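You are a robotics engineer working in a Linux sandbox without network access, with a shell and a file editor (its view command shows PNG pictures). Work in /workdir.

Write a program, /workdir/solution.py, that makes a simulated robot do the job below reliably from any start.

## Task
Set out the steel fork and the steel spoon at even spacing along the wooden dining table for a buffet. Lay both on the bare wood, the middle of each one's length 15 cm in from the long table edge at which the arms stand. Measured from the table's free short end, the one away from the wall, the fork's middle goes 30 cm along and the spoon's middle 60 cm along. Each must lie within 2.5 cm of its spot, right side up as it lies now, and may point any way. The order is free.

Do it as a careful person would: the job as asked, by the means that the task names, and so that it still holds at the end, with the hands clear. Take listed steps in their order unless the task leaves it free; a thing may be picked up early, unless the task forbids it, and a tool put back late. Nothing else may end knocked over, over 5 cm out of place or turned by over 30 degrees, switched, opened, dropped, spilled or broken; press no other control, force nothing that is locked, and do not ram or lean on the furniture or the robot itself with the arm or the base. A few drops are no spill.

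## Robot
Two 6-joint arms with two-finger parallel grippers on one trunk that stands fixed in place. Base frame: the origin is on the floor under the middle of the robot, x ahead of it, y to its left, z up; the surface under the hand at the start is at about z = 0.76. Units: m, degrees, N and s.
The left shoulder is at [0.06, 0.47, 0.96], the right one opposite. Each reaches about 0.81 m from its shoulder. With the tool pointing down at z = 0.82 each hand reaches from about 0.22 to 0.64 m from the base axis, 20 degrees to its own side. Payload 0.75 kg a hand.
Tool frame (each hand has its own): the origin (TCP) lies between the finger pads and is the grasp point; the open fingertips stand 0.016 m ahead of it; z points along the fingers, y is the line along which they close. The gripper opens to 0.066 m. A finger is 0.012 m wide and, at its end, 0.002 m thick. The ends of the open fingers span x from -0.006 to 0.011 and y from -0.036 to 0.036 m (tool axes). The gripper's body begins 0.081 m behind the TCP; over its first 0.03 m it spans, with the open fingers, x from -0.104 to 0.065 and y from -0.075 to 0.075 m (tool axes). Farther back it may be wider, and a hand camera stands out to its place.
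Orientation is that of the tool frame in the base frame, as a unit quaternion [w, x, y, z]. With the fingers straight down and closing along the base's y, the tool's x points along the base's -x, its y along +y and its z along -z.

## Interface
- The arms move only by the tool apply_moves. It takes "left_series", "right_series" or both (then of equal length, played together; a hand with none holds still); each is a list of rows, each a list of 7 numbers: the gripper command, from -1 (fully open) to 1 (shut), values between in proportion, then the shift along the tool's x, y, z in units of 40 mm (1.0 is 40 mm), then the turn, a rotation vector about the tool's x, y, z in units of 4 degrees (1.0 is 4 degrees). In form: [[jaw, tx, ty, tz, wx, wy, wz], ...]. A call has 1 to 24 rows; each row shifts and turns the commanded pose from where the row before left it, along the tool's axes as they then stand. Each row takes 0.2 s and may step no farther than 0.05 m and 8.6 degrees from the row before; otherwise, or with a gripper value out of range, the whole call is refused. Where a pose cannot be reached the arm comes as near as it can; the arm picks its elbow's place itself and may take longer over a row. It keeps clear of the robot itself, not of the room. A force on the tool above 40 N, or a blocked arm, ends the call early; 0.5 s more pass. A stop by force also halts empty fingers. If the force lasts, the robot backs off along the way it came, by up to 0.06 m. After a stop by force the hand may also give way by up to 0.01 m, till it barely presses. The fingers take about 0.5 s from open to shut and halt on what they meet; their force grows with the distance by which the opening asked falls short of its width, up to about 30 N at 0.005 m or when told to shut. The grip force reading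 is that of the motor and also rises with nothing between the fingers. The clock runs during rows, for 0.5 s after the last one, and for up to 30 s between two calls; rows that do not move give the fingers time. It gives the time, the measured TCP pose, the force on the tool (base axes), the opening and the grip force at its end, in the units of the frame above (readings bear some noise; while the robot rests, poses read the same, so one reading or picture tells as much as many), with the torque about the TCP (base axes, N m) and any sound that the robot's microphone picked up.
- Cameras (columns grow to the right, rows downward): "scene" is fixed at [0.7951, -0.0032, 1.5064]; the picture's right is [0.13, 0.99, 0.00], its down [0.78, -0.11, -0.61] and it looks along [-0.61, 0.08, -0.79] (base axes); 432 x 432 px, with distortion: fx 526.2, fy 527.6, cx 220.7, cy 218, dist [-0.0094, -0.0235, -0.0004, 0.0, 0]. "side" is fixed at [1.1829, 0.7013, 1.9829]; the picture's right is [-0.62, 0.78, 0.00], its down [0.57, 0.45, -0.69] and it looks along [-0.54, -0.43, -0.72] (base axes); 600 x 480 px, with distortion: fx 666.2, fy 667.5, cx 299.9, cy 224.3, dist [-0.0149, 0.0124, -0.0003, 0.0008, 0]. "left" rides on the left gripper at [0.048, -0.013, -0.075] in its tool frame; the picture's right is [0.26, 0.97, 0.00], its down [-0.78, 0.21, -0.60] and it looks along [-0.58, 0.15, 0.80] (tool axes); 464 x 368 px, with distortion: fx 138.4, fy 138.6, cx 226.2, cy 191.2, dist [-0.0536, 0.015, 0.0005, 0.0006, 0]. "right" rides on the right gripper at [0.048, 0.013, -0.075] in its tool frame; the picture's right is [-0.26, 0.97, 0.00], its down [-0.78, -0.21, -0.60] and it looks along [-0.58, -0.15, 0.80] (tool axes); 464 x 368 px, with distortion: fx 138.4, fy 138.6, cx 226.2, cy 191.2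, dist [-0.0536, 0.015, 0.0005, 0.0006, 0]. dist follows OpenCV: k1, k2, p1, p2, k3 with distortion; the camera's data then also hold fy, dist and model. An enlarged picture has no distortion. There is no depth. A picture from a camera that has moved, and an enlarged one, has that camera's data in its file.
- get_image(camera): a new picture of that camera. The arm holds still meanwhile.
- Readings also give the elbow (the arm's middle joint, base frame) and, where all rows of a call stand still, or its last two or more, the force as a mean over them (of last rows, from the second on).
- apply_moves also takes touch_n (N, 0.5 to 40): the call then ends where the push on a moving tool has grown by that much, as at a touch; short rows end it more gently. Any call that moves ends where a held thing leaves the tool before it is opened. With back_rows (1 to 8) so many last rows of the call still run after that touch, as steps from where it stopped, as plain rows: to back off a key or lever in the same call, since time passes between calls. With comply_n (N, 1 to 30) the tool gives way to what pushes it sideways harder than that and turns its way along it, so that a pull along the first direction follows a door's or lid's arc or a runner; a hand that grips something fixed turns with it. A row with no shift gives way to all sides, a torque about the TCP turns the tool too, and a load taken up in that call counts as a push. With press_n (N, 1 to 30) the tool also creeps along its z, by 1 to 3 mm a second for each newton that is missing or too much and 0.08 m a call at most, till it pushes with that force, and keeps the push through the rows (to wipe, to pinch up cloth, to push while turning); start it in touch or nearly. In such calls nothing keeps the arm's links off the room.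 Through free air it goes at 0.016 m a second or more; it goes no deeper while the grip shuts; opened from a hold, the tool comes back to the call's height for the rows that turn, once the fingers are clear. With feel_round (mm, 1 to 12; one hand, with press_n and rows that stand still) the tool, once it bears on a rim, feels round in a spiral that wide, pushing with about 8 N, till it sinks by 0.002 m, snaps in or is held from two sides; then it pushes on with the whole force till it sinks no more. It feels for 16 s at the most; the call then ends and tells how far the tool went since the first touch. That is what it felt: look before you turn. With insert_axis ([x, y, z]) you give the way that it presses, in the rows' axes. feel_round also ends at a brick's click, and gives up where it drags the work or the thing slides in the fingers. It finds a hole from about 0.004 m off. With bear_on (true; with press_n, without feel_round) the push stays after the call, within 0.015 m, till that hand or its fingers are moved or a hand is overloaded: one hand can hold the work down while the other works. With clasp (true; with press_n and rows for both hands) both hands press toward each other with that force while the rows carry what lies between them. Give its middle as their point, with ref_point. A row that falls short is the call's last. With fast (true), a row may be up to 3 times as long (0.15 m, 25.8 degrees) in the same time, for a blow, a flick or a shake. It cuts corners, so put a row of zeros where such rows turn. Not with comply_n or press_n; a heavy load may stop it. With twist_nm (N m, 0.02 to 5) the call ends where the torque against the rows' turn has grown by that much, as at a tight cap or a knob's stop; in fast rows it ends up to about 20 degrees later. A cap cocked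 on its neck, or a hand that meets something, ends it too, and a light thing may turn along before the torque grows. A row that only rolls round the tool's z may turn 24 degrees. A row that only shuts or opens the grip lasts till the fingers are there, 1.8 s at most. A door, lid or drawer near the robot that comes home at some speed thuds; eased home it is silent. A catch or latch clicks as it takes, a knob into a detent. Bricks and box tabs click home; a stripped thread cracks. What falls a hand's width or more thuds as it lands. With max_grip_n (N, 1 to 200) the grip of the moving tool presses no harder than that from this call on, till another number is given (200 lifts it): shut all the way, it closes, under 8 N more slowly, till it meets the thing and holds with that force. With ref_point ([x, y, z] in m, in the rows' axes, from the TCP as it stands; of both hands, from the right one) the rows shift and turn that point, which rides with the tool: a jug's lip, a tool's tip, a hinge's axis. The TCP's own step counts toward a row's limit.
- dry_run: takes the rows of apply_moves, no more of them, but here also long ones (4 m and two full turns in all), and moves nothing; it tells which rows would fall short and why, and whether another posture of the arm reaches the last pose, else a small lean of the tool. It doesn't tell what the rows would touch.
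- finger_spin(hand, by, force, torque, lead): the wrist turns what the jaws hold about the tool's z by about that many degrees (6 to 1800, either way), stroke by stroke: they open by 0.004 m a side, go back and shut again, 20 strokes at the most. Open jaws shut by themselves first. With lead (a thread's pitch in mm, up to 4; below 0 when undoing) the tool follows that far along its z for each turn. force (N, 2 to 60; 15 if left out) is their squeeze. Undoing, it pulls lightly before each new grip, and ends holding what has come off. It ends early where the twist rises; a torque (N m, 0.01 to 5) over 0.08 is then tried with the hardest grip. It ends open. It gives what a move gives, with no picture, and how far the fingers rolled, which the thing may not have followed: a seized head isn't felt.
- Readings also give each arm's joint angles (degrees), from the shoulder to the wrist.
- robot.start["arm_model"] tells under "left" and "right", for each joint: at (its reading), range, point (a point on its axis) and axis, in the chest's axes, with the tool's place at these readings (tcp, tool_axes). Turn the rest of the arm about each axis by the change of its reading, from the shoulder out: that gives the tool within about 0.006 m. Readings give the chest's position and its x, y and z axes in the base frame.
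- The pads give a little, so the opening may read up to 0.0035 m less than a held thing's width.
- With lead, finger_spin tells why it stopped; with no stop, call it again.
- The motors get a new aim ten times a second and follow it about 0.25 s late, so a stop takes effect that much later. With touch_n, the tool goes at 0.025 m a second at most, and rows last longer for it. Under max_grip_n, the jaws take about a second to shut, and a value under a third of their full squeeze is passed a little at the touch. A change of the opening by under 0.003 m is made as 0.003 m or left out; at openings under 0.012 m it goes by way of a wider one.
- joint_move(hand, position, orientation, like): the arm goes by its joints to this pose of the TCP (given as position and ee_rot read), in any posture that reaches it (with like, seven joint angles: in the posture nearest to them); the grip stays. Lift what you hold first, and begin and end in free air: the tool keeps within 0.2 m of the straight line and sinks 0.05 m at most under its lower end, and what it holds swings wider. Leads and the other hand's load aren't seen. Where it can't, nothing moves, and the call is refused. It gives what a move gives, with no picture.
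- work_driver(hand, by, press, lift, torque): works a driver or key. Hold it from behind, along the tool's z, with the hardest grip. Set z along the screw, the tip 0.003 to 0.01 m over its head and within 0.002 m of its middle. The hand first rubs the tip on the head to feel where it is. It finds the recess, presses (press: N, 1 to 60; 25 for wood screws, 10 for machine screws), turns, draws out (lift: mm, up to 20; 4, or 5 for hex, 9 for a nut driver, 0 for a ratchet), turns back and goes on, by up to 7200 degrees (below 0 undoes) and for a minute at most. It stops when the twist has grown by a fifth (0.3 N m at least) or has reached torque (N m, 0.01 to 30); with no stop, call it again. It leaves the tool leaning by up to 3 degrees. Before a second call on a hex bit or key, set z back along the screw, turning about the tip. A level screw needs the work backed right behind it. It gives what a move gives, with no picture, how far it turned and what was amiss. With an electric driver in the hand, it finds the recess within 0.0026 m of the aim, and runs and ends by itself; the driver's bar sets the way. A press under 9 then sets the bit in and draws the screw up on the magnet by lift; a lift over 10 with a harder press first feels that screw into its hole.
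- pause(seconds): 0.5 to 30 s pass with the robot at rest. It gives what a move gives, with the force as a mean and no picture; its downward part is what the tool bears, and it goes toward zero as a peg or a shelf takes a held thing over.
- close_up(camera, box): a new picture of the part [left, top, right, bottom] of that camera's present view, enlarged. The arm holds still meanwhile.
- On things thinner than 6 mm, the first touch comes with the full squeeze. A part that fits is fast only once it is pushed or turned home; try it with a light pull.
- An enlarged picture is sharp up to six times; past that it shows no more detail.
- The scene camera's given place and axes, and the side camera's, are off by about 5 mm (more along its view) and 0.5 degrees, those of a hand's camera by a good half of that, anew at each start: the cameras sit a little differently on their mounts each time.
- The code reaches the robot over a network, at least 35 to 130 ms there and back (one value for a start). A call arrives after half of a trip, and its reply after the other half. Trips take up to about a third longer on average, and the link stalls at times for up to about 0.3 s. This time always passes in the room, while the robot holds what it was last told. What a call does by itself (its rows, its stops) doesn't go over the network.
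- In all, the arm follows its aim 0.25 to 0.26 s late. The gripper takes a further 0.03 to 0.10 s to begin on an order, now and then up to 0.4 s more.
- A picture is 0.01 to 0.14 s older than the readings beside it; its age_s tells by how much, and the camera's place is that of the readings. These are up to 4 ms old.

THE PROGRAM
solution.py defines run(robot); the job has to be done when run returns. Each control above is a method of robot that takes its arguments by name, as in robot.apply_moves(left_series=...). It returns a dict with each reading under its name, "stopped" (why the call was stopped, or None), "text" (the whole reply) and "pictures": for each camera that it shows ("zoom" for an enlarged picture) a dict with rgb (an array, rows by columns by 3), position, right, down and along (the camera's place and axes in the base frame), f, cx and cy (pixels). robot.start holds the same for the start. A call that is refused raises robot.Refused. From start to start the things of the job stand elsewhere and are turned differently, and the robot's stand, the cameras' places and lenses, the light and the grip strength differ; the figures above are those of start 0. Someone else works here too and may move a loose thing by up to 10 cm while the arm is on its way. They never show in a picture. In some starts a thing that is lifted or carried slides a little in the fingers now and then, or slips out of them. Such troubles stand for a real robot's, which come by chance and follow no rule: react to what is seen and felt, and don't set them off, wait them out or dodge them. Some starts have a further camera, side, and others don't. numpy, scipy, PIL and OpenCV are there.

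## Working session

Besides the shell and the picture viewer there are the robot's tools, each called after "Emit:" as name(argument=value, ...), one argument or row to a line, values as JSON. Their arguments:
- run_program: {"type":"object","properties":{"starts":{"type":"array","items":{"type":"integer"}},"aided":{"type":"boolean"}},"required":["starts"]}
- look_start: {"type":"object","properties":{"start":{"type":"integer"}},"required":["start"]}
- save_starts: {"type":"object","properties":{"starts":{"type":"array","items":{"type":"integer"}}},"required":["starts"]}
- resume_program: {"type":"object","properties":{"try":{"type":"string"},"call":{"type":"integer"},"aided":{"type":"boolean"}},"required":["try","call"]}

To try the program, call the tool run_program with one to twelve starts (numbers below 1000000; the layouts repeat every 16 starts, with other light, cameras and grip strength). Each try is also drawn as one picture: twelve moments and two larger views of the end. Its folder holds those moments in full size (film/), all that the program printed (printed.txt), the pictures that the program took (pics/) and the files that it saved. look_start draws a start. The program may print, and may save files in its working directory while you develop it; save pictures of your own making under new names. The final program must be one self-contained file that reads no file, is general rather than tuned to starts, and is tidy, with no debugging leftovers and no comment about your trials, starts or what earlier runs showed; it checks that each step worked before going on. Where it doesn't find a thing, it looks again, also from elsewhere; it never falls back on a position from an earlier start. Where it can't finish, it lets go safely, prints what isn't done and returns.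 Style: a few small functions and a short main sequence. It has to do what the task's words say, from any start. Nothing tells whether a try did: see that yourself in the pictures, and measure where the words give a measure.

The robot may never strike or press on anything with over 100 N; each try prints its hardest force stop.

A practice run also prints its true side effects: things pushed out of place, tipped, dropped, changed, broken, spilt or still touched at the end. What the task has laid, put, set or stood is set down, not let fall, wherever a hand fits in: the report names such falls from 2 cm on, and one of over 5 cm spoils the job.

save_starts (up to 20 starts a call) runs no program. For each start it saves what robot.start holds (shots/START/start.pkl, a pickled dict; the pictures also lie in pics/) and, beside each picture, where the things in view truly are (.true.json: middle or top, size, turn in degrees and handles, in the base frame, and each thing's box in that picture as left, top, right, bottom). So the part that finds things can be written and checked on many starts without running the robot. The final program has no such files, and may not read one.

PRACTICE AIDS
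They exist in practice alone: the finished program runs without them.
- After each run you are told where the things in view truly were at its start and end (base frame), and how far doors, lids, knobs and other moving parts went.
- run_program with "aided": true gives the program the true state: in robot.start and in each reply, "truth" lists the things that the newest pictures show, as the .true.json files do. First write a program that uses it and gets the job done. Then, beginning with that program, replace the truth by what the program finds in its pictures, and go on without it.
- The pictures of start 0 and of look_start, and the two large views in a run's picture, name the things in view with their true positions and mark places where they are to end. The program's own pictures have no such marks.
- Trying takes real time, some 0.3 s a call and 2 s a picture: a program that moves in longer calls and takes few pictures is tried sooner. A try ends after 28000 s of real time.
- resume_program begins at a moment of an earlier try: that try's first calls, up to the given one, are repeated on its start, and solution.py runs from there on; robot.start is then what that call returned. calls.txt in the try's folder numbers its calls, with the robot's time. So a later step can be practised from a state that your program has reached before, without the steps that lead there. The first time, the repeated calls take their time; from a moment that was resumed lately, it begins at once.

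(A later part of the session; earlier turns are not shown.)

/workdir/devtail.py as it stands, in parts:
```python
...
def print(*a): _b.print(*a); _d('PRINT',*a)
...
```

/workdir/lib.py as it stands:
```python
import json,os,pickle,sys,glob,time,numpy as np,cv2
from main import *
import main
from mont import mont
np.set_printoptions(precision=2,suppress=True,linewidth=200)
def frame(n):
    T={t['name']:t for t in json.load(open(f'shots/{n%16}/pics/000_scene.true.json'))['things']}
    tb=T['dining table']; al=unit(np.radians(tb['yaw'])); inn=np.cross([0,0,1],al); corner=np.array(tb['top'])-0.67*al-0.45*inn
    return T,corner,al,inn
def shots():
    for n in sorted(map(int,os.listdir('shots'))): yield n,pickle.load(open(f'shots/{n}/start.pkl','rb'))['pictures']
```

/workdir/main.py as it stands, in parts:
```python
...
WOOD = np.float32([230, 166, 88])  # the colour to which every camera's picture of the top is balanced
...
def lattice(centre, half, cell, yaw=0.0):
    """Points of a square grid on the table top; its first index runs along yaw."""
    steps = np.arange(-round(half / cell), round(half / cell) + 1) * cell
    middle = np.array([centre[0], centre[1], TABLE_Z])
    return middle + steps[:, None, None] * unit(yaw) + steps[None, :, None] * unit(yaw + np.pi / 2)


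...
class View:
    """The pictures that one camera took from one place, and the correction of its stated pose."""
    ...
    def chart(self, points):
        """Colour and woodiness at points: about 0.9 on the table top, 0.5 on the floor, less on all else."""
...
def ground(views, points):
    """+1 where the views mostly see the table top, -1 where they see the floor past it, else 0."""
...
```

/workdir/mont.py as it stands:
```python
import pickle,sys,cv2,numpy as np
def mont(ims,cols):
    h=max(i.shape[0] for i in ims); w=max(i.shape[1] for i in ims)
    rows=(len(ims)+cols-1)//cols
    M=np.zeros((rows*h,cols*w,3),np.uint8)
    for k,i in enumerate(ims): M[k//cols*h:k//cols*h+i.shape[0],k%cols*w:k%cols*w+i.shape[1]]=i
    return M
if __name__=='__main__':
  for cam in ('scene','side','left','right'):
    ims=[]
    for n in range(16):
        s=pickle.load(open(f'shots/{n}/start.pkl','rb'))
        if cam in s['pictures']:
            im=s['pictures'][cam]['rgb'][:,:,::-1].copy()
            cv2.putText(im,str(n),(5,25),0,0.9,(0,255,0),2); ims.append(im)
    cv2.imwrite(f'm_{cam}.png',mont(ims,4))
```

Emit:
run_program(
  starts=[56,57,58,85,62,50],
)

```text
start 56: the program ran to its end; ended at 763 s after 932 calls; force stops 0; side effects: none; picture: runs/026_start56/film.png
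truly, at the start (base frame, m): fork middle [0.443, 0.162, 0.762], turned -90.0 degrees; dining table top [0.65, -0.25, 0.76], turned -90.0 degrees; spoon middle [0.311, -0.102, 0.764], turned 0.0 degrees; coaster middle [0.67, -0.25, 0.763], turned -90.0 degrees; place mat middle [0.38, -0.53, 0.764], turned -90.0 degrees
truly, at the end (base frame, m): fork middle [0.443, 0.162, 0.762], turned -90.0 degrees; dining table top [0.65, -0.25, 0.76], turned -90.0 degrees; spoon middle [0.352, -0.358, 0.764], turned 5.0 degrees; place mat middle [0.382, -0.54, 0.764], turned -89.0 degrees
{'left': (0.85, 0.88, 1.2), 'right': (1, 1, 0.75), 'scene': (0.6, 0.6, 0.6)}
Looking again: the fork was not where it had been.
Looking again: the spoon slipped as it was carried.
Looking again: a utensil was not found.
Looking again: a utensil was not found.
Looking again: a utensil was not found.
Looking again: a utensil was not found.
Looking again: a utensil was not found.
Looking again: a utensil was not found.
Looking again: a utensil was not found.
Looking again: a utensil was not found.
Looking again: a utensil was not found.
Looking again: a utensil was not found.
Looking again: a utensil was not found.
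Looking again: a utensil was not found.
Looking again: a utensil was not found.
Looking again: a utensil was not found.
Looking again: a utensil was not found.
Looking again: a utensil was not found.
Looking again: a utensil was not found.
The cutlery is not set out: not seen on its spot: fork.

start 57: the program ran to its end; ended at 764 s after 886 calls; force stops 0; side effects: none; picture: runs/026_start57/film.png
truly, at the start (base frame, m): fork middle [0.492, 0.051, 0.762], turned -90.0 degrees; dining table top [0.7, -0.2, 0.76], turned -90.0 degrees; spoon middle [0.34, 0.013, 0.764], turned 0.0 degrees
truly, at the end (base frame, m): fork middle [0.492, 0.051, 0.762], turned -90.0 degrees; dining table top [0.7, -0.2, 0.76], turned -90.0 degrees; spoon middle [0.34, 0.013, 0.764], turned 0.0 degrees; place mat middle [0.43, -0.48, 0.764], turned -90.0 degrees
truly, parts that move: radiator bleed knob turns from 0 (shut) to 120 (open) degrees: 0 at the start, 0 to 0 on the way, 0 at the end
{'left': (1, 0.83, 1.1), 'right': (1, 1, 0.75), 'scene': (1, 0.83, 1.1)}
Looking again: a utensil was not found.
Looking again: a utensil was not found.
Looking again: a utensil was not found.
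Looking again: a utensil was not found.
Looking again: a utensil was not found.
Looking again: a utensil was not found.
Looking again: a utensil was not found.
Looking again: a utensil was not found.
Looking again: a utensil was not found.
Looking again: a utensil was not found.
Looking again: a utensil was not found.
Looking again: a utensil was not found.
Looking again: a utensil was not found.
Looking again: a utensil was not found.
Looking again: a utensil was not found.
Looking again: a utensil was not found.
Looking again: a utensil was not found.
Looking again: a utensil was not found.
Looking again: a utensil was not found.
Looking again: a utensil was not found.
The cutlery is not set out: not seen on its spot: fork, spoon.

start 58: the program ran to its end; ended at 26 s after 46 calls; force stops 0; side effects: none; picture: runs/026_start58/film.png
truly, at the start (base frame, m): fork middle [0.418, 0.215, 0.762], turned -90.0 degrees; dining table top [0.65, -0.25, 0.76], turned -90.0 degrees; spoon middle [0.305, -0.049, 0.764], turned 0.0 degrees; coaster middle [0.67, -0.25, 0.763], turned -90.0 degrees; place mat middle [0.38, -0.53, 0.764], turned -90.0 degrees
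truly, at the end (base frame, m): fork middle [0.418, 0.215, 0.762], turned -90.0 degrees; dining table top [0.65, -0.25, 0.76], turned -90.0 degrees; spoon middle [0.305, -0.049, 0.764], turned 0.0 degrees; place mat middle [0.38, -0.53, 0.764], turned -90.0 degrees
{'left': (1, 0.83, 1.1), 'right': (1.15, 1.15, 1.15), 'scene': (0.85, 0.88, 1.2)}
The cutlery is not set out: the table's edges were not found.

start 85: the program ran to its end; ended at 117 s after 145 calls; force stops 0; side effects: none; picture: runs/026_start85/film.png
truly, at the start (base frame, m): fork middle [0.597, 0.806, 0.762], turned -45.0 degrees; dining table top [0.919, 0.636, 0.76], turned -45.0 degrees; spoon middle [0.549, 0.604, 0.764], turned 45.0 degrees
truly, at the end (base frame, m): fork middle [0.451, 0.682, 0.762], turned -42.0 degrees; dining table top [0.919, 0.636, 0.76], turned -45.0 degrees; spoon middle [0.667, 0.467, 0.764], turned 45.0 degrees; radiator valve knob middle [0.556, -0.606, 0.88], turned to 0.0 degrees (shut 0.0, open 240.0)
truly, parts that move: radiator valve knob turns from 0 (shut) to 240 (open) degrees: 0 at the start, 0 to 0 on the way, 0 at the end
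{'left': (0.85, 0.88, 1.2), 'right': (0.8, 1, 1), 'scene': (0.85, 0.88, 1.2)}
The fork and the spoon lie on their spots.

start 62: the program ran to its end; ended at 94 s after 123 calls; force stops 0; side effects: none; picture: runs/026_start62/film.png
truly, at the start (base frame, m): fork middle [0.483, 0.143, 0.762], turned -90.0 degrees; dining table top [0.7, -0.25, 0.76], turned -90.0 degrees; spoon middle [0.396, -0.006, 0.764], turned 0.0 degrees; coaster middle [0.72, -0.25, 0.763], turned -90.0 degrees; place mat middle [0.43, -0.53, 0.764], turned -90.0 degrees
truly, at the end (base frame, m): fork middle [0.399, 0.122, 0.762], turned -90.0 degrees; dining table top [0.7, -0.25, 0.76], turned -90.0 degrees; spoon middle [0.401, -0.175, 0.764], turned -1.0 degrees; place mat middle [0.43, -0.53, 0.764], turned -90.0 degrees
{'left': (0.85, 0.88, 1.2), 'right': (0.85, 0.88, 1.2), 'scene': (1, 0.83, 1.1)}
The fork and the spoon lie on their spots.

start 50: the program ran to its end; ended at 131 s after 156 calls; force stops 0; side effects: none; picture: runs/026_start50/film.png
truly, at the start (base frame, m): fork middle [0.478, 0.099, 0.762], turned -90.0 degrees; dining table top [0.65, -0.25, 0.76], turned -90.0 degrees; spoon middle [0.467, -0.041, 0.764], turned 0.0 degrees; coaster middle [0.67, -0.25, 0.763], turned -90.0 degrees
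truly, at the end (base frame, m): fork middle [0.354, 0.122, 0.762], turned -91.0 degrees; dining table top [0.65, -0.25, 0.76], turned -90.0 degrees; spoon middle [0.349, -0.175, 0.764], turned 2.0 degrees; place mat middle [0.38, -0.53, 0.764], turned -90.0 degrees
{'left': (0.85, 0.88, 1.2), 'right': (0.6, 0.6, 0.6), 'scene': (0.6, 0.6, 0.6)}
Looking again: the spoon slipped as it was carried.
The fork and the spoon lie on their spots.
```

```bash
cd /workdir && for n in 56 57 58; do grep -E "best_edge|align|survey" runs/026_start$n/dbg.txt | cut -c1-110 | head -8; echo; done; cat > t32.py <<'EOF'
from lib import *
ims=[]
for f in sys.argv[1:]:
    n=int(f.split('start')[1]); L=pickle.load(open(f'runs/{f}/log.pkl','rb')); T,corner,al,inn=frame(n)
    V=[View(l['camera'],l['plain'],l['enlarged']) for l in L['log'][:7]]
    pts=lattice((0.5,0.1),0.8,0.008)
    def draw(im):
        im=np.ascontiguousarray(im)
        P=[corner,corner+1.34*al,corner+1.34*al+0.9*inn,corner+0.9*inn]
        q=np.int32([((p-pts[0,0])[:2]/0.008)[::-1] for p in P]); cv2.polylines(im,[q],True,(0,255,0),1); return im[::-1,::-1]
    def col(s): return np.uint8(np.where(s[...,None]>0,(0,200,255),np.where(s[...,None]<0,(255,80,0),(0,0,0))))
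    ims+=[draw(np.uint8(np.clip(v.chart(pts)[0][...,::-1],0,255))) for v in V]+[draw(col(ground([v],pts))) for v in V]
    print(f,[(v.camera,(WOOD/v.balance).round().tolist()) for v in V])
cv2.imwrite('v.png',mont(ims,7))
EOF
python t32.py 026_start56 026_start57 026_start58
```

```text
best_edge 0.0s [ 0.398 -1.5    0.216]
best_edge 0.0s [ 0.271 88.5   -0.904]
align 3.6s (958, [('right', array([-0. ,  0.6,  0.5]), array([ 1., -1., -1.])), ('right', array([-0.7,  0.3,  
best_edge 0.9s [ 0.954 -0.     0.203]
best_edge 0.0s [ 0.221 90.    -0.964]
survey 21.8s (array([ 0.353, -0.664,  0.76 ]), array([ 0.353, -0.364,  0.76 ]))
align 4.5s (2052, [('right', array([-0.1,  0.6,  0.3]), array([ 1., -1.,  1.])), ('right', array([-0.6,  0.4, 
align 3.8s (1905, [('right', array([-0.3,  0.6,  0.3]), array([ 2., -1.,  0.])), ('right', array([-0.7,  0.4, 

best_edge 0.0s [1.041 0.    0.248]
best_edge 0.0s [  0.157 -90.     -0.448]
best_edge 0.1s [1.074 0.    0.248]
best_edge 0.0s [ 0.19  90.    -0.888]
align 4.2s (619, [('right', array([1.1, 1. , 2.9]), array([ 1., -1., -4.])), ('right', array([0.3, 1.5, 2.9]),
best_edge 0.5s [ 0.977 -0.1    0.248]
best_edge 0.0s [ 0.245 89.9   -0.865]
survey 33.0s (array([ 0.397, -0.566,  0.76 ]), array([ 0.398, -0.266,  0.76 ]))

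best_edge 0.2s [0.582 0.    0.208]
best_edge 0.0s [ 0.115 90.    -0.96 ]
best_edge 0.0s [0.59  0.    0.208]
best_edge 0.0s [ 0.157 90.    -0.96 ]
best_edge 0.0s [0.595 0.    0.208]
best_edge 0.0s [ 0.153 90.    -0.96 ]

026_start56 [('scene', [143.0, 101.0, 54.0]), ('side', [244.0, 179.0, 92.0]), ('left', [195.0, 141.0, 75.0]), ('right', [246.0, 185.0, 80.0]), ('right', [235.0, 174.0, 72.0]), ('right', [249.0, 187.0, 79.0]), ('right', [238.0, 180.0, 77.0])]
026_start57 [('scene', [225.0, 134.0, 92.0]), ('side', [224.0, 167.0, 87.0]), ('left', [195.0, 141.0, 75.0]), ('right', [205.0, 157.0, 68.0]), ('scene', [224.0, 134.0, 92.0]), ('side', [224.0, 167.0, 87.0]), ('left', [195.0, 141.0, 75.0])]
026_start58 [('scene', [185.0, 134.0, 89.0]), ('side', [217.0, 153.0, 76.0]), ('left', [195.0, 141.0, 75.0]), ('right', [239.0, 171.0, 91.0]), ('scene', [184.0, 134.0, 89.0]), ('side', [216.0, 152.0, 76.0]), ('left', [195.0, 141.0, 75.0])]
```

View /workdir/v.png

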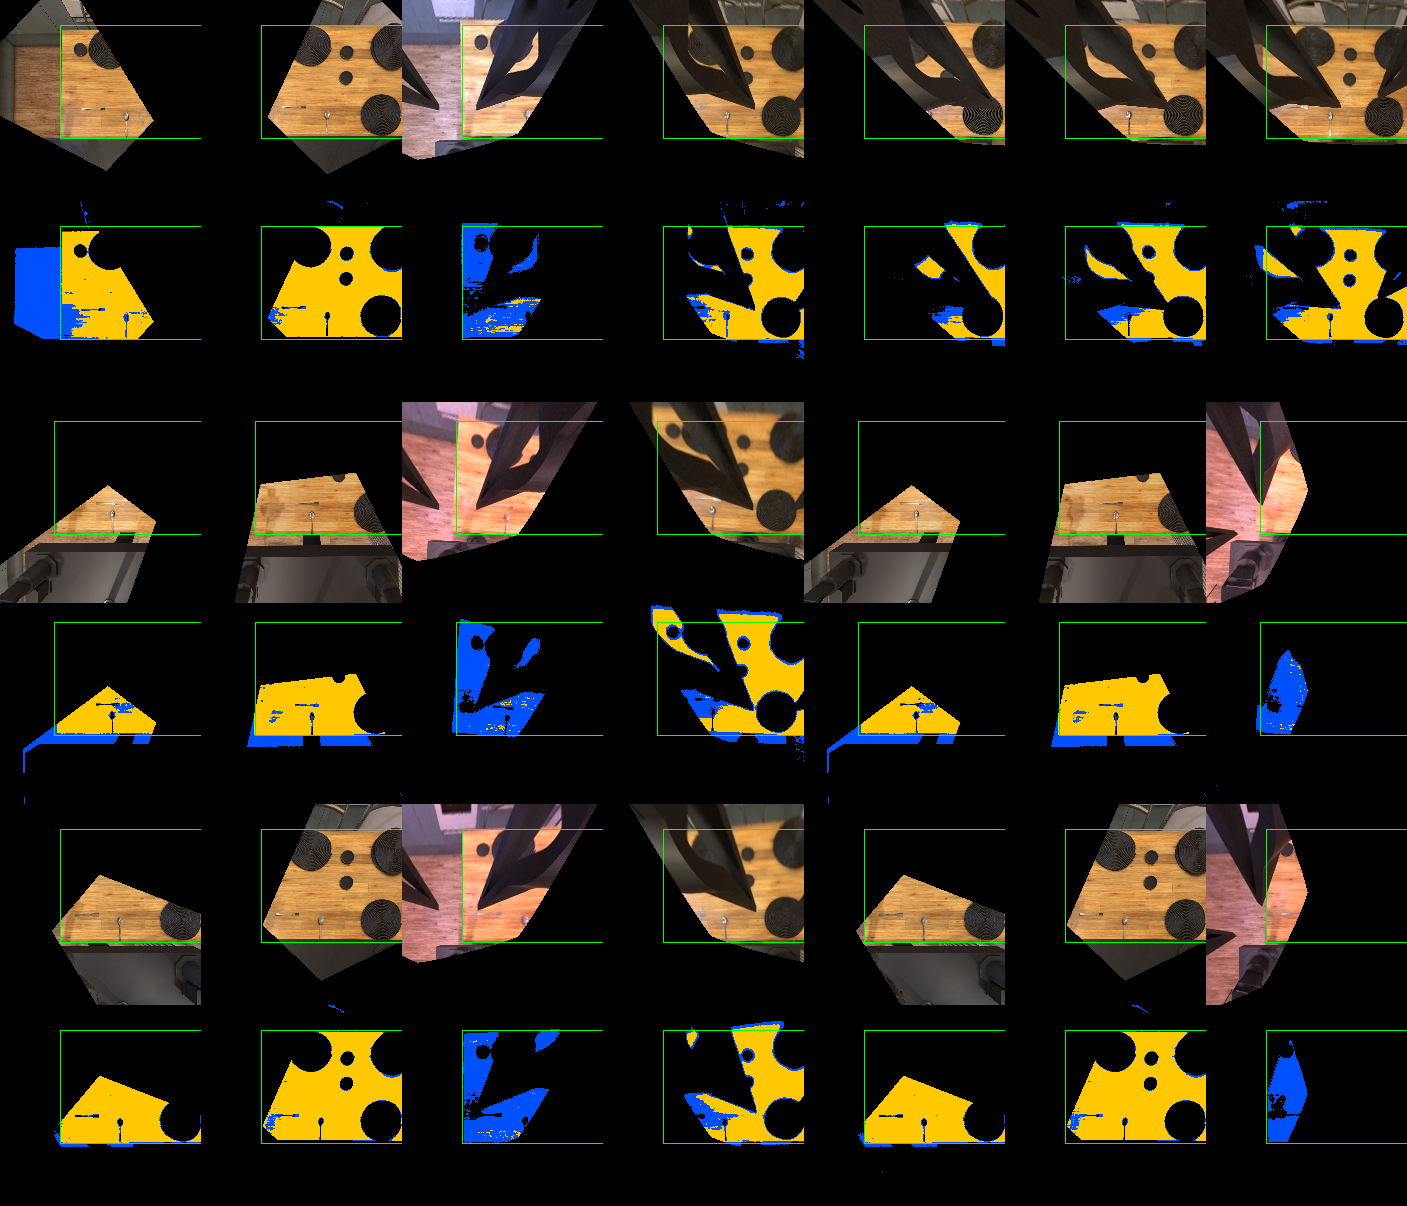

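```bash
cd /workdir && cat main.py
```

```text
"""Set out the fork and the spoon on their spots along the dining table.

Pictures are charted onto the plane of the table top, and their camera poses are corrected until
they agree on the grain of the wood. That puts the table's edges, the utensils and the true pose
of a hand into one frame.
"""
import itertools
from collections import namedtuple

import cv2
import numpy as np
from scipy.ndimage import map_coordinates
from scipy.optimize import least_squares, minimize
from scipy.spatial.distance import cdist
from scipy.spatial.transform import Rotation as Rot

SPOTS = {"fork": (0.30, 0.15), "spoon": (0.60, 0.15)}  # from the free end, in from the near edge
OUTLINES = {  # stations from the handle's end to the tip, and the half width at each
    "fork": ([-0.096, 0.017, 0.036, 0.048, 0.096], [0.0085, 0.005, 0.006, 0.012, 0.012]),
    "spoon": ([-0.094, 0.012, 0.035, 0.041, 0.051, 0.065, 0.079, 0.09, 0.096],
              [0.0085, 0.005, 0.007, 0.013, 0.018, 0.021, 0.018, 0.012, 0.003]),
}
TABLE_Z = 0.76
WOOD = np.float32([230, 166, 88])  # the colour to which every camera's picture of the top is balanced
NEAR_TOLERANCE, FAR_TOLERANCE = 0.011, 0.019  # as seen by a hand, and by the fixed cameras
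ROUNDS = 20
TIP, WRIST = 0.016, 0.2  # the fingertips ahead of the TCP, the wrist behind it
STRETCH = 0.588  # the most that is asked from shoulder to wrist
OPEN, WIDE, AJAR, SHUT = -1.0, -0.6, -0.1, 1.0
WIDE_BOXES, CLOSE_BOXES = [[20, 0, 240, 175], [224, 0, 444, 175]], [[100, 0, 360, 220]]
UP, FLAT = np.array([0.0, 0.0, 1.0]), np.array([1.0, 1.0, 0.0])

Edge = namedtuple("Edge", "length yaw offset")
Item = namedtuple("Item", "score middle yaw")


class Setback(Exception):
    """A step did not work."""


def expect(condition, trouble):
    if not condition:
        raise Setback(trouble)


# ---------------------------------------------------------------- geometry

def unit(yaw):
    return np.array([np.cos(yaw), np.sin(yaw), 0.0])


def gap(a, b):
    return np.hypot(a[0] - b[0], a[1] - b[1])


def fold(yaw, near):
    """Of the two directions along a line, the one closer to near."""
    return near + (yaw - near + np.pi / 2) % np.pi - np.pi / 2


def downward(yaw):
    """The tool pointing down, with its fingers closing across the direction yaw."""
    return Rot.from_euler("yz", [np.pi, yaw])


def lattice(centre, half, cell, yaw=0.0):
    """Points of a square grid on the table top; its first index runs along yaw."""
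    steps = np.arange(-round(half / cell), round(half / cell) + 1) * cell
    middle = np.array([centre[0], centre[1], TABLE_Z])
    return middle + steps[:, None, None] * unit(yaw) + steps[None, :, None] * unit(yaw + np.pi / 2)


def clearance(item, place, others):
    """How far the item, laid at place, would stay from the other utensil, axis to axis."""
    stations = np.linspace(-0.095, 0.095, 15)[:, None]
    axis = place + stations * unit(item.yaw)
    return min((cdist(axis, other.middle + stations * unit(other.yaw)).min() for other in others), default=1.0)


# ---------------------------------------------------------------- pictures

def blur(values, mask, sigma):
    """Gaussian mean over the masked cells only."""
    weight = mask.astype(np.float32)
    return cv2.GaussianBlur(values * weight, (0, 0), sigma) / (cv2.GaussianBlur(weight, (0, 0), sigma) + 1e-6)


def morph(mask, operation, radius):
    size = 2 * max(1, round(radius)) + 1
    disc = cv2.getStructuringElement(cv2.MORPH_ELLIPSE, (size, size))
    return cv2.morphologyEx(mask.astype(np.uint8), operation, disc) > 0


def colours(picture, rays):
    """The picture's colour along each ray from its camera, and which rays it shows."""
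    local = (rays @ np.array([picture["right"], picture["down"], picture["along"]]).T).astype(np.float32)
    depth = np.maximum(local[..., 2], 1e-3)
    x, y = local[..., 0] / depth, local[..., 1] / depth
    k1, k2, p1, p2, k3 = picture.get("dist", np.zeros(5))
    r2 = np.minimum(x * x + y * y, 9.0)
    gain = 1 + r2 * (k1 + r2 * (k2 + r2 * k3))
    u = (x * gain + 2 * p1 * x * y + p2 * (r2 + 2 * x * x)) * picture["f"] + picture["cx"]
    v = (y * gain + p1 * (r2 + 2 * y * y) + 2 * p2 * x * y) * picture.get("fy", picture["f"]) + picture["cy"]
    rows, columns = picture["rgb"].shape[:2]
    shown = (r2 < 5) & (u > 1) & (u < columns - 2) & (v > 1) & (v < rows - 2)
    rgb = cv2.remap(picture["rgb"], u.astype(np.float32), v.astype(np.float32), cv2.INTER_LINEAR)
    return rgb.astype(np.float32) * shown[..., None], shown


def wood_colour(picture, sure):
    """The colour of the picture's yellowest part; that of dim wood if it may show nothing but floor."""
    pixels = cv2.blur(np.float32(picture["rgb"]), (5, 5)).reshape(-1, 3)
    yellow = pixels[:, 1] - pixels[:, 2]
    colour = np.median(pixels[yellow >= np.percentile(yellow, 95)], axis=0)
    return colour + 1 if sure or colour[1] - colour[2] > 65 else 0.85 * WOOD


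class View:
    """The pictures that one camera took from one place, and the correction of its stated pose."""

    def __init__(self, camera, plain, enlarged=()):
        self.camera, self.plain, self.enlarged = camera, plain, enlarged
        self.on_hand = camera in ("left", "right")
        self.balance = WOOD / wood_colour(plain, sure=bool(enlarged) or not self.on_hand)
        self.stated = np.array(plain["position"])
        self.error = np.zeros(6)  # rotation vector and shift
        self.spread = np.repeat([np.radians(4.0 if self.on_hand else 0.4), 0.005], 3)

    def rays(self, points):
        return (points - self.stated - self.error[3:]) @ Rot.from_rotvec(self.error[:3]).as_matrix()

    def hits(self, rays, error):
        """Where the rays meet the table top under a given correction."""
        start, rays = self.stated + error[3:], rays @ Rot.from_rotvec(error[:3]).as_matrix().T
        return start[:2] + rays[:, :2] * ((TABLE_Z - start[2]) / rays[:, 2:])

    def chart(self, points):
        """Colour and woodiness at points: about 0.9 on the table top, 0.5 on the floor, less on all else."""
        rays = self.rays(points)
        rgb, shown = colours(self.plain, rays)
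        for picture in self.enlarged:
            sharp, inside = colours(picture, rays)
            inside &= shown
            rgb[inside] = sharp[inside] * rgb[inside].sum(0) / (sharp[inside].sum(0) + 1)
        rgb *= self.balance
        return rgb, (rgb[..., 1] - rgb[..., 2]) / np.sqrt(23.4 * (rgb[..., 0] + 30))


def photograph(robot, camera, boxes=None):
    """A new view with enlargements of the given boxes, or else of its four quarters."""
    plain = robot.get_image(camera=camera)["pictures"][camera]
    if boxes is None:
        height, width = plain["rgb"].shape[0] // 2, plain["rgb"].shape[1] // 2
        boxes = [[x, y, x + width, y + height] for x in (0, width) for y in (0, height)]
    return View(camera, plain, [robot.close_up(camera=camera, box=box)["pictures"]["zoom"] for box in boxes])


# ---------------------------------------------------------------- aligning views on the grain

def grain(view, points, cell, scale):
    """Texture of the wood at the given scale, free of shading, and where it is valid."""
    rgb, woodiness = view.chart(points)
    wood = morph(cv2.GaussianBlur(woodiness, (0, 0), 0.003 / cell) > 0.62, cv2.MORPH_ERODE, 0.004 / cell)
    light = np.log(rgb[..., 1] + rgb[..., 2] + 12)
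    detail = blur(light, wood, scale / cell) - blur(light, wood, 4 * scale / cell)
    return wood * detail / np.sqrt(blur(detail ** 2, wood, 8 * scale / cell) + 1e-5), wood


def aim_roughly(view, references, centre, half):
    """Search all small turns of a hand's camera for the one at which its grain fits the references."""
    cell, scale = 0.004, max(0.003, 0.012 * (view.stated[2] - TABLE_Z))
    points = lattice(centre, half, cell)
    charts, masks = zip(*(grain(other, points, cell, scale) for other in references))
    known = np.pad(sum(charts) / np.sqrt(np.maximum(1, sum(masks))), 1)
    values, valid = grain(view, points, cell, scale)
    stride = 1 + valid.sum() // 2500
    rays, values = view.rays(points[valid][::stride]), values[valid][::stride]

    def fit(turn):
        cells = np.rint((view.hits(rays, np.r_[turn, 0, 0, 0]) - points[0, 0, :2]) / cell) + 1
        cells = np.clip(cells, 0, len(known) - 1).astype(int)
        return known[cells[:, 0], cells[:, 1]] @ values

    view.error[:3] = max(np.radians(list(itertools.product(np.arange(-9, 9.1, 1.2), repeat=3))), key=fit)


def match_patches(first, second, reach):
    """Pairs of cells at which patches of one grain chart are found again in another."""
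    (a, a_valid), (b, b_valid) = first, second
    size, pairs = 14, []
    cover = cv2.blur((a_valid & b_valid).astype(np.float32), (2 * size + 1, 2 * size + 1))
    far = size + reach
    for i, j in itertools.product(range(far, len(a) - far, size), repeat=2):
        if cover[i, j] < 0.8:
            continue
        score = cv2.matchTemplate(b[i - far:i + far + 1, j - far:j + far + 1],
                                  a[i - size:i + size + 1, j - size:j + size + 1], cv2.TM_CCOEFF_NORMED)
        p, q = np.unravel_index(score.argmax(), score.shape)
        if score[p, q] > 0.5 and 0 < p < 2 * reach and 0 < q < 2 * reach:
            fine = [(s[0] - s[2]) / (2 * (s[0] - 2 * s[1] + s[2]) - 1e-9)
                    for s in (score[p - 1:p + 2, q], score[p, q - 1:q + 2])]
            pairs.append([(i, j, 0), (i + p - reach + fine[0], j + q - reach + fine[1], 0)])
    return np.array(pairs).reshape(-1, 2, 3)


def adjust(views, links, cell):
    """Correct the views so that the linked rays meet on the table; count the pairs that then do."""
    def gaps(errors):
        tried = dict(zip(views, errors.reshape(-1, 6)))
        return np.concatenate([(a.hits(a_rays, tried[a]) - b.hits(b_rays, tried.get(b, b.error)))
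                               / (1 + tried[a][5] / (a.stated[2] - TABLE_Z))
                               for a, a_rays, b, b_rays in links]) / cell

    errors, spread = np.ravel([view.error for view in views]), np.ravel([view.spread for view in views])
    for width in (8, 4, 2, 1, 1):
        weight = 1 / np.hypot(1, np.linalg.norm(gaps(errors), axis=1, keepdims=True) / width)
        errors = least_squares(lambda e: np.r_[(gaps(e) * weight).ravel(), e / spread], errors, x_scale=spread).x
    for view, error in zip(views, errors.reshape(-1, 6)):
        view.error = error
    return int(np.sum(np.linalg.norm(gaps(errors), axis=1) < 1))


def align(views, references, centre, half, cell=0.002):
    """Make the views agree with each other and with the references; count the agreeing patches."""
    for view in views:
        if view.on_hand:
            aim_roughly(view, references or [other for other in views if not other.on_hand], centre, half)
    points = lattice(centre, half, cell)
    charts = {view: grain(view, points, cell, cell) for view in references}
    for reach in (12, 5):
        charts.update({view: grain(view, points, cell, cell) for view in views})
        links = []
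        for a, b in [*itertools.combinations(views, 2), *itertools.product(views, references)]:
            found = points[0, 0] + match_patches(charts[a], charts[b], reach) * cell
            links.append((a, a.rays(found[:, 0]), b, b.rays(found[:, 1])))
        agreeing = adjust(views, links, cell)
    return agreeing


# ---------------------------------------------------------------- the table

class Table:
    """The frame at the table's free near corner, with the aligned views that later ones refer to."""

    def __init__(self, near, end):
        self.yaw, self.inward, self.along = near.yaw, unit(near.yaw), unit(end.yaw)
        self.corner = near.offset * self.inward + end.offset * self.along + TABLE_Z * UP
        self.centre = self.point(0.42, 0.22)
        self.views = []

    def point(self, along, inward):
        return self.corner + along * self.along + inward * self.inward

    def margin(self, point):
        return min((point - self.corner) @ self.along, (point - self.corner) @ self.inward)


def ground(views, points):
    """+1 where the views mostly see the table top, -1 where they see the floor past it, else 0."""
    votes = 0
    for view in views:
        rgb, woodiness = view.chart(points)
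        telling = (woodiness > 0.35) & (rgb[..., 0] > 55)
        votes = votes + telling * np.where(woodiness > 0.69, 2, -1)  # glare on the top passes for floor
    return np.sign(votes)


def best_edge(points, sides, yaws, cell, band, lowest):
    """The line with top on one side and floor on the other over the greatest length; yaw points into the top."""
    bins, count, edges = np.arange(lowest - band, 1.5, cell), round(band / cell), []
    for yaw in yaws:
        total = np.cumsum(np.histogram(points @ unit(yaw), bins, weights=sides)[0])
        strips = (total[count:] - total[:-count]) * cell / count
        lengths = np.sqrt(np.maximum(0, strips[count:]) * np.maximum(0, -strips[:-count]))
        edges.append(Edge(lengths.max(), yaw, bins[lengths.argmax() + count + 1]))
    return max(edges)


def find_table(views, yaws, cell, band):
    """The long edge before the robot and the short end that has floor, not wall, beyond it; or None."""
    points = lattice((0.5, 0), 1.1, cell, yaw=0.3)
    sides = ground(views, points)
    points, sides = points[sides != 0], sides[sides != 0]
    near = best_edge(points, sides, yaws, cell, band, lowest=0.1)
    beside = abs(points @ unit(near.yaw) - near.offset - 0.25) < 0.25
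    end = best_edge(points[beside], sides[beside], [near.yaw - np.pi / 2, near.yaw + np.pi / 2], cell, 0.1, -1.5)
    return Table(near, end) if near.length > 0.3 and end.length > 0.18 else None


# ---------------------------------------------------------------- the utensils

def steel(view, points, cell):
    """How much each cell looks like steel (0 to 1) against the wood round it, and where the top is seen."""
    woodiness = view.chart(points)[1]
    usual = cv2.medianBlur(np.uint8(200 * np.clip(woodiness, 0, 1)), 2 * round(0.04 / cell) + 1) / 200  # low in glare
    wood = morph(woodiness > np.clip(0.72 * usual, 0.4, 0.62), cv2.MORPH_OPEN, 0.003 / cell)
    top = morph(wood, cv2.MORPH_CLOSE, 0.03 / cell)
    around = np.maximum(blur(woodiness, wood, 0.01 / cell), 0.4)
    return top * np.clip((0.92 - woodiness / around) / 0.45, 0, 1), top


def silhouette(name, yaw, cell):
    """Grid points in a utensil's own axes, those inside its outline, and those in a band round it."""
    points = lattice((0, 0), 0.11, cell, -yaw)
    inside = abs(points[..., 1]) < np.interp(points[..., 0], *OUTLINES[name], left=0, right=0)
    return points, inside, morph(inside, cv2.MORPH_DILATE, 0.008 / cell) & ~inside


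def candidates(chart, middles, cell, count=6):
    """The poses (x, y, yaw) at which the chart looks most like a utensil."""
    best, yaws = -1, 0
    for yaw in np.radians(np.arange(0, 360, 6)):
        _, inside, band = silhouette("fork", yaw, cell)
< truncated lines 315-334 >
...([np.zeros(3), np.diag([0.004, 0.004, 0.04])])
    found = minimize(misfit, start, method="Nelder-Mead", options=dict(initial_simplex=simplex, xatol=2e-4))
    return Item(-found.fun, np.r_[found.x[:2], TABLE_Z], found.x[2])


def find_items(views, table, centre, half, cell=0.002):
    """The utensils that the views show on the table round centre, by name."""
    points = lattice(centre, half + 0.11, cell)
    charts, masks = zip(*(steel(view, points + 0.003 * UP, cell) for view in views))
    chart = np.float32(sum(charts) / np.maximum(1, sum(masks)))
    fits = [(name, fit_outline(name, chart, points[0, 0], cell, start + [0, 0, flip]))
            for start in candidates(chart, lattice(centre, half, cell), cell)
            for name in OUTLINES for flip in (0, np.pi)]
    items = {}
    for name, fit in sorted(fits, key=lambda pair: -pair[1].score):
        taken = name in items or any(gap(fit.middle, item.middle) < 0.02 for item in items.values())
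        if fit.score > 0.7 and table.margin(fit.middle) > 0.025 and not taken:
            items[name] = fit
    return items


# ---------------------------------------------------------------- the arms

class Arm:
    """One arm, with its last command and with how far its true pose lies from its readings."""

    def __init__(self, robot, side):
        self.robot, self.side, self.other = robot, side, None
        self.sign = 1 if side == "left" else -1
        self.shoulder = np.add(robot.start["chest position"], robot.start["arm_model"][side]["point"][1])
        self.jaw, self.offset, self.twist = OPEN, np.zeros(3), Rot.identity()
        self.restart(robot.start)

    def restart(self, reply):
        """Take the measured pose as the command, as the robot does for both hands at any stop."""
        self.reply = reply
        self.position, self.rotation = self.measured()

    def reading(self, name):
        return self.reply[f"{self.side}_{name}"]

    def measured(self):
        return np.array(self.reading("position")), Rot.from_quat(np.roll(self.reading("ee_rot"), -1))

    def holds(self):
        return self.jaw == SHUT and self.reading("grip_width") > 0.004 and self.reading("gripper_force") > 5

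    def distance(self, point):
        return gap(point, self.shoulder)

    def azimuth(self, point):
        return np.arctan2(point[1] - self.shoulder[1], point[0] - self.shoulder[0])

    def move(self, position, rotation=None, step=0.035):
        """Go to a pose along a straight line; tell whether the hand got there."""
        rotation = self.rotation if rotation is None else rotation
        shift, turn = position - self.position, (self.rotation.inv() * rotation).as_rotvec()
        count = int(np.ceil(max(1, np.linalg.norm(shift) / step, np.degrees(np.linalg.norm(turn)) / 7)))
        axes = [self.rotation * Rot.from_rotvec(turn * row / count) for row in range(count)]
        rows = [np.r_[self.jaw, now.inv().apply(shift / count) / 0.04, np.degrees(turn / count) / 4].tolist()
                for now in axes]
        for first in range(0, count, 24):
            self.reply = self.robot.apply_moves(**{f"{self.side}_series": rows[first:first + 24]})
            if self.reply["stopped"]:
                for arm in (self, self.other):
                    arm.restart(self.reply)
                return False
        self.position, self.rotation = position, rotation
        return gap(self.measured()[0], position) < 0.025

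    def grip(self, jaw):
        """Set the fingers; a stop by force halts them, so the order may need repeating."""
        self.jaw = jaw
        return self.move(self.position) or self.move(self.position)

    def hover(self, point, height, yaw):
        """Hold the open hand upright above a point, or as near to it as the arm reaches."""
        reach = np.sqrt((STRETCH - 0.01) ** 2 - (TABLE_Z + height + WRIST - self.shoulder[2]) ** 2)
        foot = self.shoulder * FLAT + min(reach, self.distance(point)) * unit(self.azimuth(point))
        self.jaw = OPEN
        return self.move(foot + (TABLE_Z + height) * UP, downward(yaw))

    def park(self, turn=0.0):
        """Hold the hand high up before its shoulder, clear of the table and of the cameras' sight."""
        return self.hover([0.3, 0.42 * self.sign], 0.34, self.sign * turn)

    def calibrate(self, view):
        """Learn the hand's true pose from an aligned view of its camera."""
        lever = self.measured()[0] - view.stated
        self.twist = Rot.from_rotvec(view.error[:3])
        self.offset = view.error[3:] + self.twist.apply(lever) - lever

    def level(self, yaw):
        """The commanded rotation at which the tool truly points down."""
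        return self.twist.inv() * downward(yaw)

    def pose(self, point, height, rotation, toward, most):
        """The command for fingertips above a point, leaning toward a direction as far as the reach needs; or None."""
        for lean in np.radians(np.arange(0, most, 0.5)):
            leaned = Rot.from_rotvec(lean * np.cross(unit(toward), UP)) * rotation
            position = point + (TIP + height) * UP - (self.twist * leaned).apply([0, 0, TIP]) * FLAT - self.offset
            if np.linalg.norm(position - leaned.apply([0, 0, WRIST]) - self.shoulder) < STRETCH:
                return position, leaned
        return None

    def above(self, height):
        """The commanded position at which the fingertips stand that high, straight over where they are."""
        return self.position * FLAT + (TABLE_Z + TIP + height - self.offset[2]) * UP

    def land(self, sink=0.001):
        """Lower the fingertips till the table stops them and ease the command to just below; tell whether it did."""
        self.move(self.above(0.002), step=0.006)
        heights = [np.inf, self.measured()[0][2]]
        for _ in range(12):
            self.move(self.position - 0.003 * UP)
            heights.append(self.measured()[0][2])
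            pressing = heights[-1] - self.position[2] > 0.005 or self.reading("ft_force")[2] > 18
            if pressing and heights[-3] - heights[-1] < 0.0015:
                return self.move(self.position * FLAT + (heights[-1] - sink) * UP)
        return False

    def let_go(self):
        """Set down whatever is held, open the fingers and rise clear."""
        if self.holds():
            self.land()
        self.grip(min(self.jaw, AJAR))
        if self.position[2] < self.above(0.05)[2]:
            self.move(self.above(0.06), step=0.02)


# ---------------------------------------------------------------- looking

def stand_clear(arms, turn=0.0):
    """Park the hands, with a second go for one that was stopped on its way."""
    for arm in arms:
        expect(arm.park(turn) or arm.park(turn), f"the {arm.side} hand did not get clear")


def sweep(robot, arms, table, inward):
    """Views from the hands' cameras at three places along the table."""
    points, views = [table.point(along, inward) for along in (0.12, 0.36, 0.6)], []
    for arm in arms:
        for point in points:
            nearest = arm.distance(point) <= arm.other.distance(point)
            if nearest and arm.hover(point, 0.34, table.yaw - arm.sign * np.radians(15)):
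                views.append(photograph(robot, arm.side, WIDE_BOXES))
        stand_clear([arm])
    expect(views, "the hands did not get above the table")
    return views


def survey(robot, arms):
    """Find the table's corner roughly from all cameras, then exactly from above it."""
    seen = [View(camera, picture) for camera, picture in robot.start["pictures"].items()]
    cameras = [view.camera for view in seen if not view.on_hand]
    for turn in np.radians([0, 50, -50]):
        stand_clear(arms, turn)
        fixed = [photograph(robot, camera) for camera in cameras]
        seen += fixed + [photograph(robot, arm.side, []) for arm in arms]
        guess = find_table(seen, np.radians(np.arange(-75, 76, 1.5)), cell=0.008, band=0.06)
        if guess is None:
            continue
        views = sweep(robot, arms, guess, 0.13)
        agreeing = align(views + fixed, [], guess.centre, 0.5)
        table = find_table(views, guess.yaw + np.radians(np.arange(-10, 10, 0.1)), cell=0.003, band=0.02)
        if agreeing > 200 and table and gap(table.centre, guess.centre) < 0.15:
            table.views = views + fixed
            return table
        seen += views
    raise Setback("the table's edges were not found")


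def overview(robot, table):
    """New views from the fixed cameras, with the corrections that the survey found."""
    views = []
    for earlier in table.views:
        if not earlier.on_hand:
            views.append(photograph(robot, earlier.camera))
            views[-1].error = earlier.error
    return views


def find_both(robot, arms, table, doubtful):
    """Where the utensils lie now: by the fixed cameras and, if these miss one or are in doubt, by the hands'."""
    stand_clear(arms)
    far, near = find_items(overview(robot, table), table, table.centre, 0.42), {}
    for inward in (0.2, 0.35):
        if len(near if doubtful else {**far, **near}) < len(SPOTS):
            views = sweep(robot, arms, table, inward)
            if align(views, table.views, table.centre, 0.5) > 100:
                near.update(find_items(views, table, table.centre, 0.42))
    return {**far, **near}


def inspect(arm, table, name, item, height):
    """Look at a utensil from close above, which also tells where the hand truly is."""
    expect(arm.hover(item.middle - 0.01 * unit(item.yaw), height, item.yaw), f"the hand did not get above the {name}")
    view = photograph(arm.robot, arm.side, CLOSE_BOXES)
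    expect(align([view], table.views, item.middle, 0.25) > 30, f"the wood round the {name} was not recognised")
    arm.calibrate(view)
    seen = (find_items([view], table, item.middle, 0.12).get(name)
            or find_items(overview(arm.robot, table), table, item.middle, 0.12).get(name))
    expect(seen and gap(seen.middle, item.middle) < 0.04, f"the {name} was not where it had been")
    return seen._replace(yaw=fold(seen.yaw, item.yaw))


# ---------------------------------------------------------------- handling

def pick(arm, name, pose):
    """Pinch a utensil's middle with the fingertips on the table, and lift it a little."""
    arm.jaw = AJAR
    expect(arm.move(*pose) and arm.land(), f"the fingers did not get down to the {name}")
    arm.grip(SHUT)
    expect(arm.holds(), f"the fingers missed the {name}")
    arm.move(arm.above(0.04), step=0.015)
    expect(arm.holds(), f"the {name} slipped as it was lifted")


def put(arm, name, place):
    """Carry the held utensil low over the table and set it down at place."""
    pose = arm.pose(place, 0.026, arm.rotation, arm.azimuth(place), most=25)
    expect(pose, f"the place for the {name} is out of reach")
    arrived = arm.move(*pose, step=0.02)
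    expect(arm.holds(), f"the {name} slipped as it was carried")
    expect(arrived, f"the {name} did not get to its place")
    arm.let_go()


def rake(arm, table, name, item):
    """Draw a utensil that lies too far out for a pinch nearer, broadside, with both fingertips."""
    yaw = fold(item.yaw + np.pi / 2, arm.azimuth(item.middle))
    pose = arm.pose(item.middle + 0.026 * unit(yaw), 0.03, arm.level(yaw), yaw, most=44)
    expect(pose and table.margin(item.middle - 0.08 * unit(yaw)) > 0.05, f"the {name} is out of reach")
    arm.jaw = WIDE
    expect(arm.move(*pose) and arm.land(sink=0.008), f"the fingers did not get behind the {name}")
    arm.move(arm.position - 0.1 * unit(yaw), step=0.008)
    arm.move(arm.position + 0.01 * unit(yaw))
    arm.let_go()


def plan(arms, table, items, astray):
    """The utensil, arm and place of the next move: onto a spot if one is clear and in reach, else nearer to it."""
    stopovers = [table.point(along, inward) for along in np.arange(0.14, 0.65, 0.02) for inward in (0.13, 0.2, 0.27)]
    moves = []
    for name in astray:
        item, spot = items[name], table.point(*SPOTS[name])
        others = [items[other] for other in items if other != name]
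        arm = min(arms, key=lambda arm: 10 * max(arm.distance(item.middle), 0.6) + arm.distance(spot))
        reach = max(STRETCH, min(arm.distance(spot) for arm in arms))
        for place in [spot] + [place for place in stopovers if gap(place, item.middle) > 0.03]:
            room = clearance(item, place, others)
            if room > 0.045 and arm.distance(place) <= reach:
                worth = 1 + room if place is spot else gap(item.middle, spot) - gap(place, spot)
                moves.append((worth, name, arm, place))
    expect(moves, "there is no clear place in reach")
    return max(moves, key=lambda move: move[0])[1:]


def bring(arm, table, name, item, place):
    """Move a utensil toward place; tell whether the hand's camera then sees it on its spot."""
    item = item._replace(yaw=fold(item.yaw, arm.azimuth(item.middle)))
    for _ in range(4):
        item = inspect(arm, table, name, item, 0.16)
        if gap(item.middle, place) < NEAR_TOLERANCE:
            return gap(item.middle, table.point(*SPOTS[name])) < NEAR_TOLERANCE
        item = inspect(arm, table, name, item, 0.065)
        pose = arm.pose(item.middle, 0.02, arm.level(item.yaw), item.yaw, most=30)
        if pose is None:
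            rake(arm, table, name, item)
            return False
        pick(arm, name, pose)
        put(arm, name, place)
        item = item._replace(middle=place)
    return False


def set_out(robot, arms, table):
    """Look and act in turn till both utensils are seen on their spots; give the names of any that aren't."""
    done, setbacks = set(), 0
    for _ in range(ROUNDS):
        try:
            items = find_both(robot, arms, table, doubtful=setbacks > 1)
            done &= {name for name in items if gap(items[name].middle, table.point(*SPOTS[name])) < FAR_TOLERANCE}
            if done == set(SPOTS):
                break
            astray = [name for name in items if name not in done]
            expect(astray, "a utensil was not found")
            name, arm, place = plan(arms, table, items, astray)
            if bring(arm, table, name, items[name], place):
                done.add(name)
            setbacks = 0
        except Setback as trouble:
            print(f"Looking again: {trouble}.")
            setbacks += 1
            for arm in arms:
                arm.let_go()
    return [name for name in SPOTS if name not in done]


def run(robot):
    left, right = arms = Arm(robot, "left"), Arm(robot, "right")
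    left.other, right.other = right, left
    try:
        table = survey(robot, arms)
        missing = set_out(robot, arms, table)
        expect(not missing, "not seen on its spot: " + ", ".join(missing))
        print("The fork and the spoon lie on their spots.")
    except (Setback, robot.Refused) as trouble:
        print(f"The cutlery is not set out: {trouble}.")
        for arm in arms:
            arm.let_go()
            arm.park()
```

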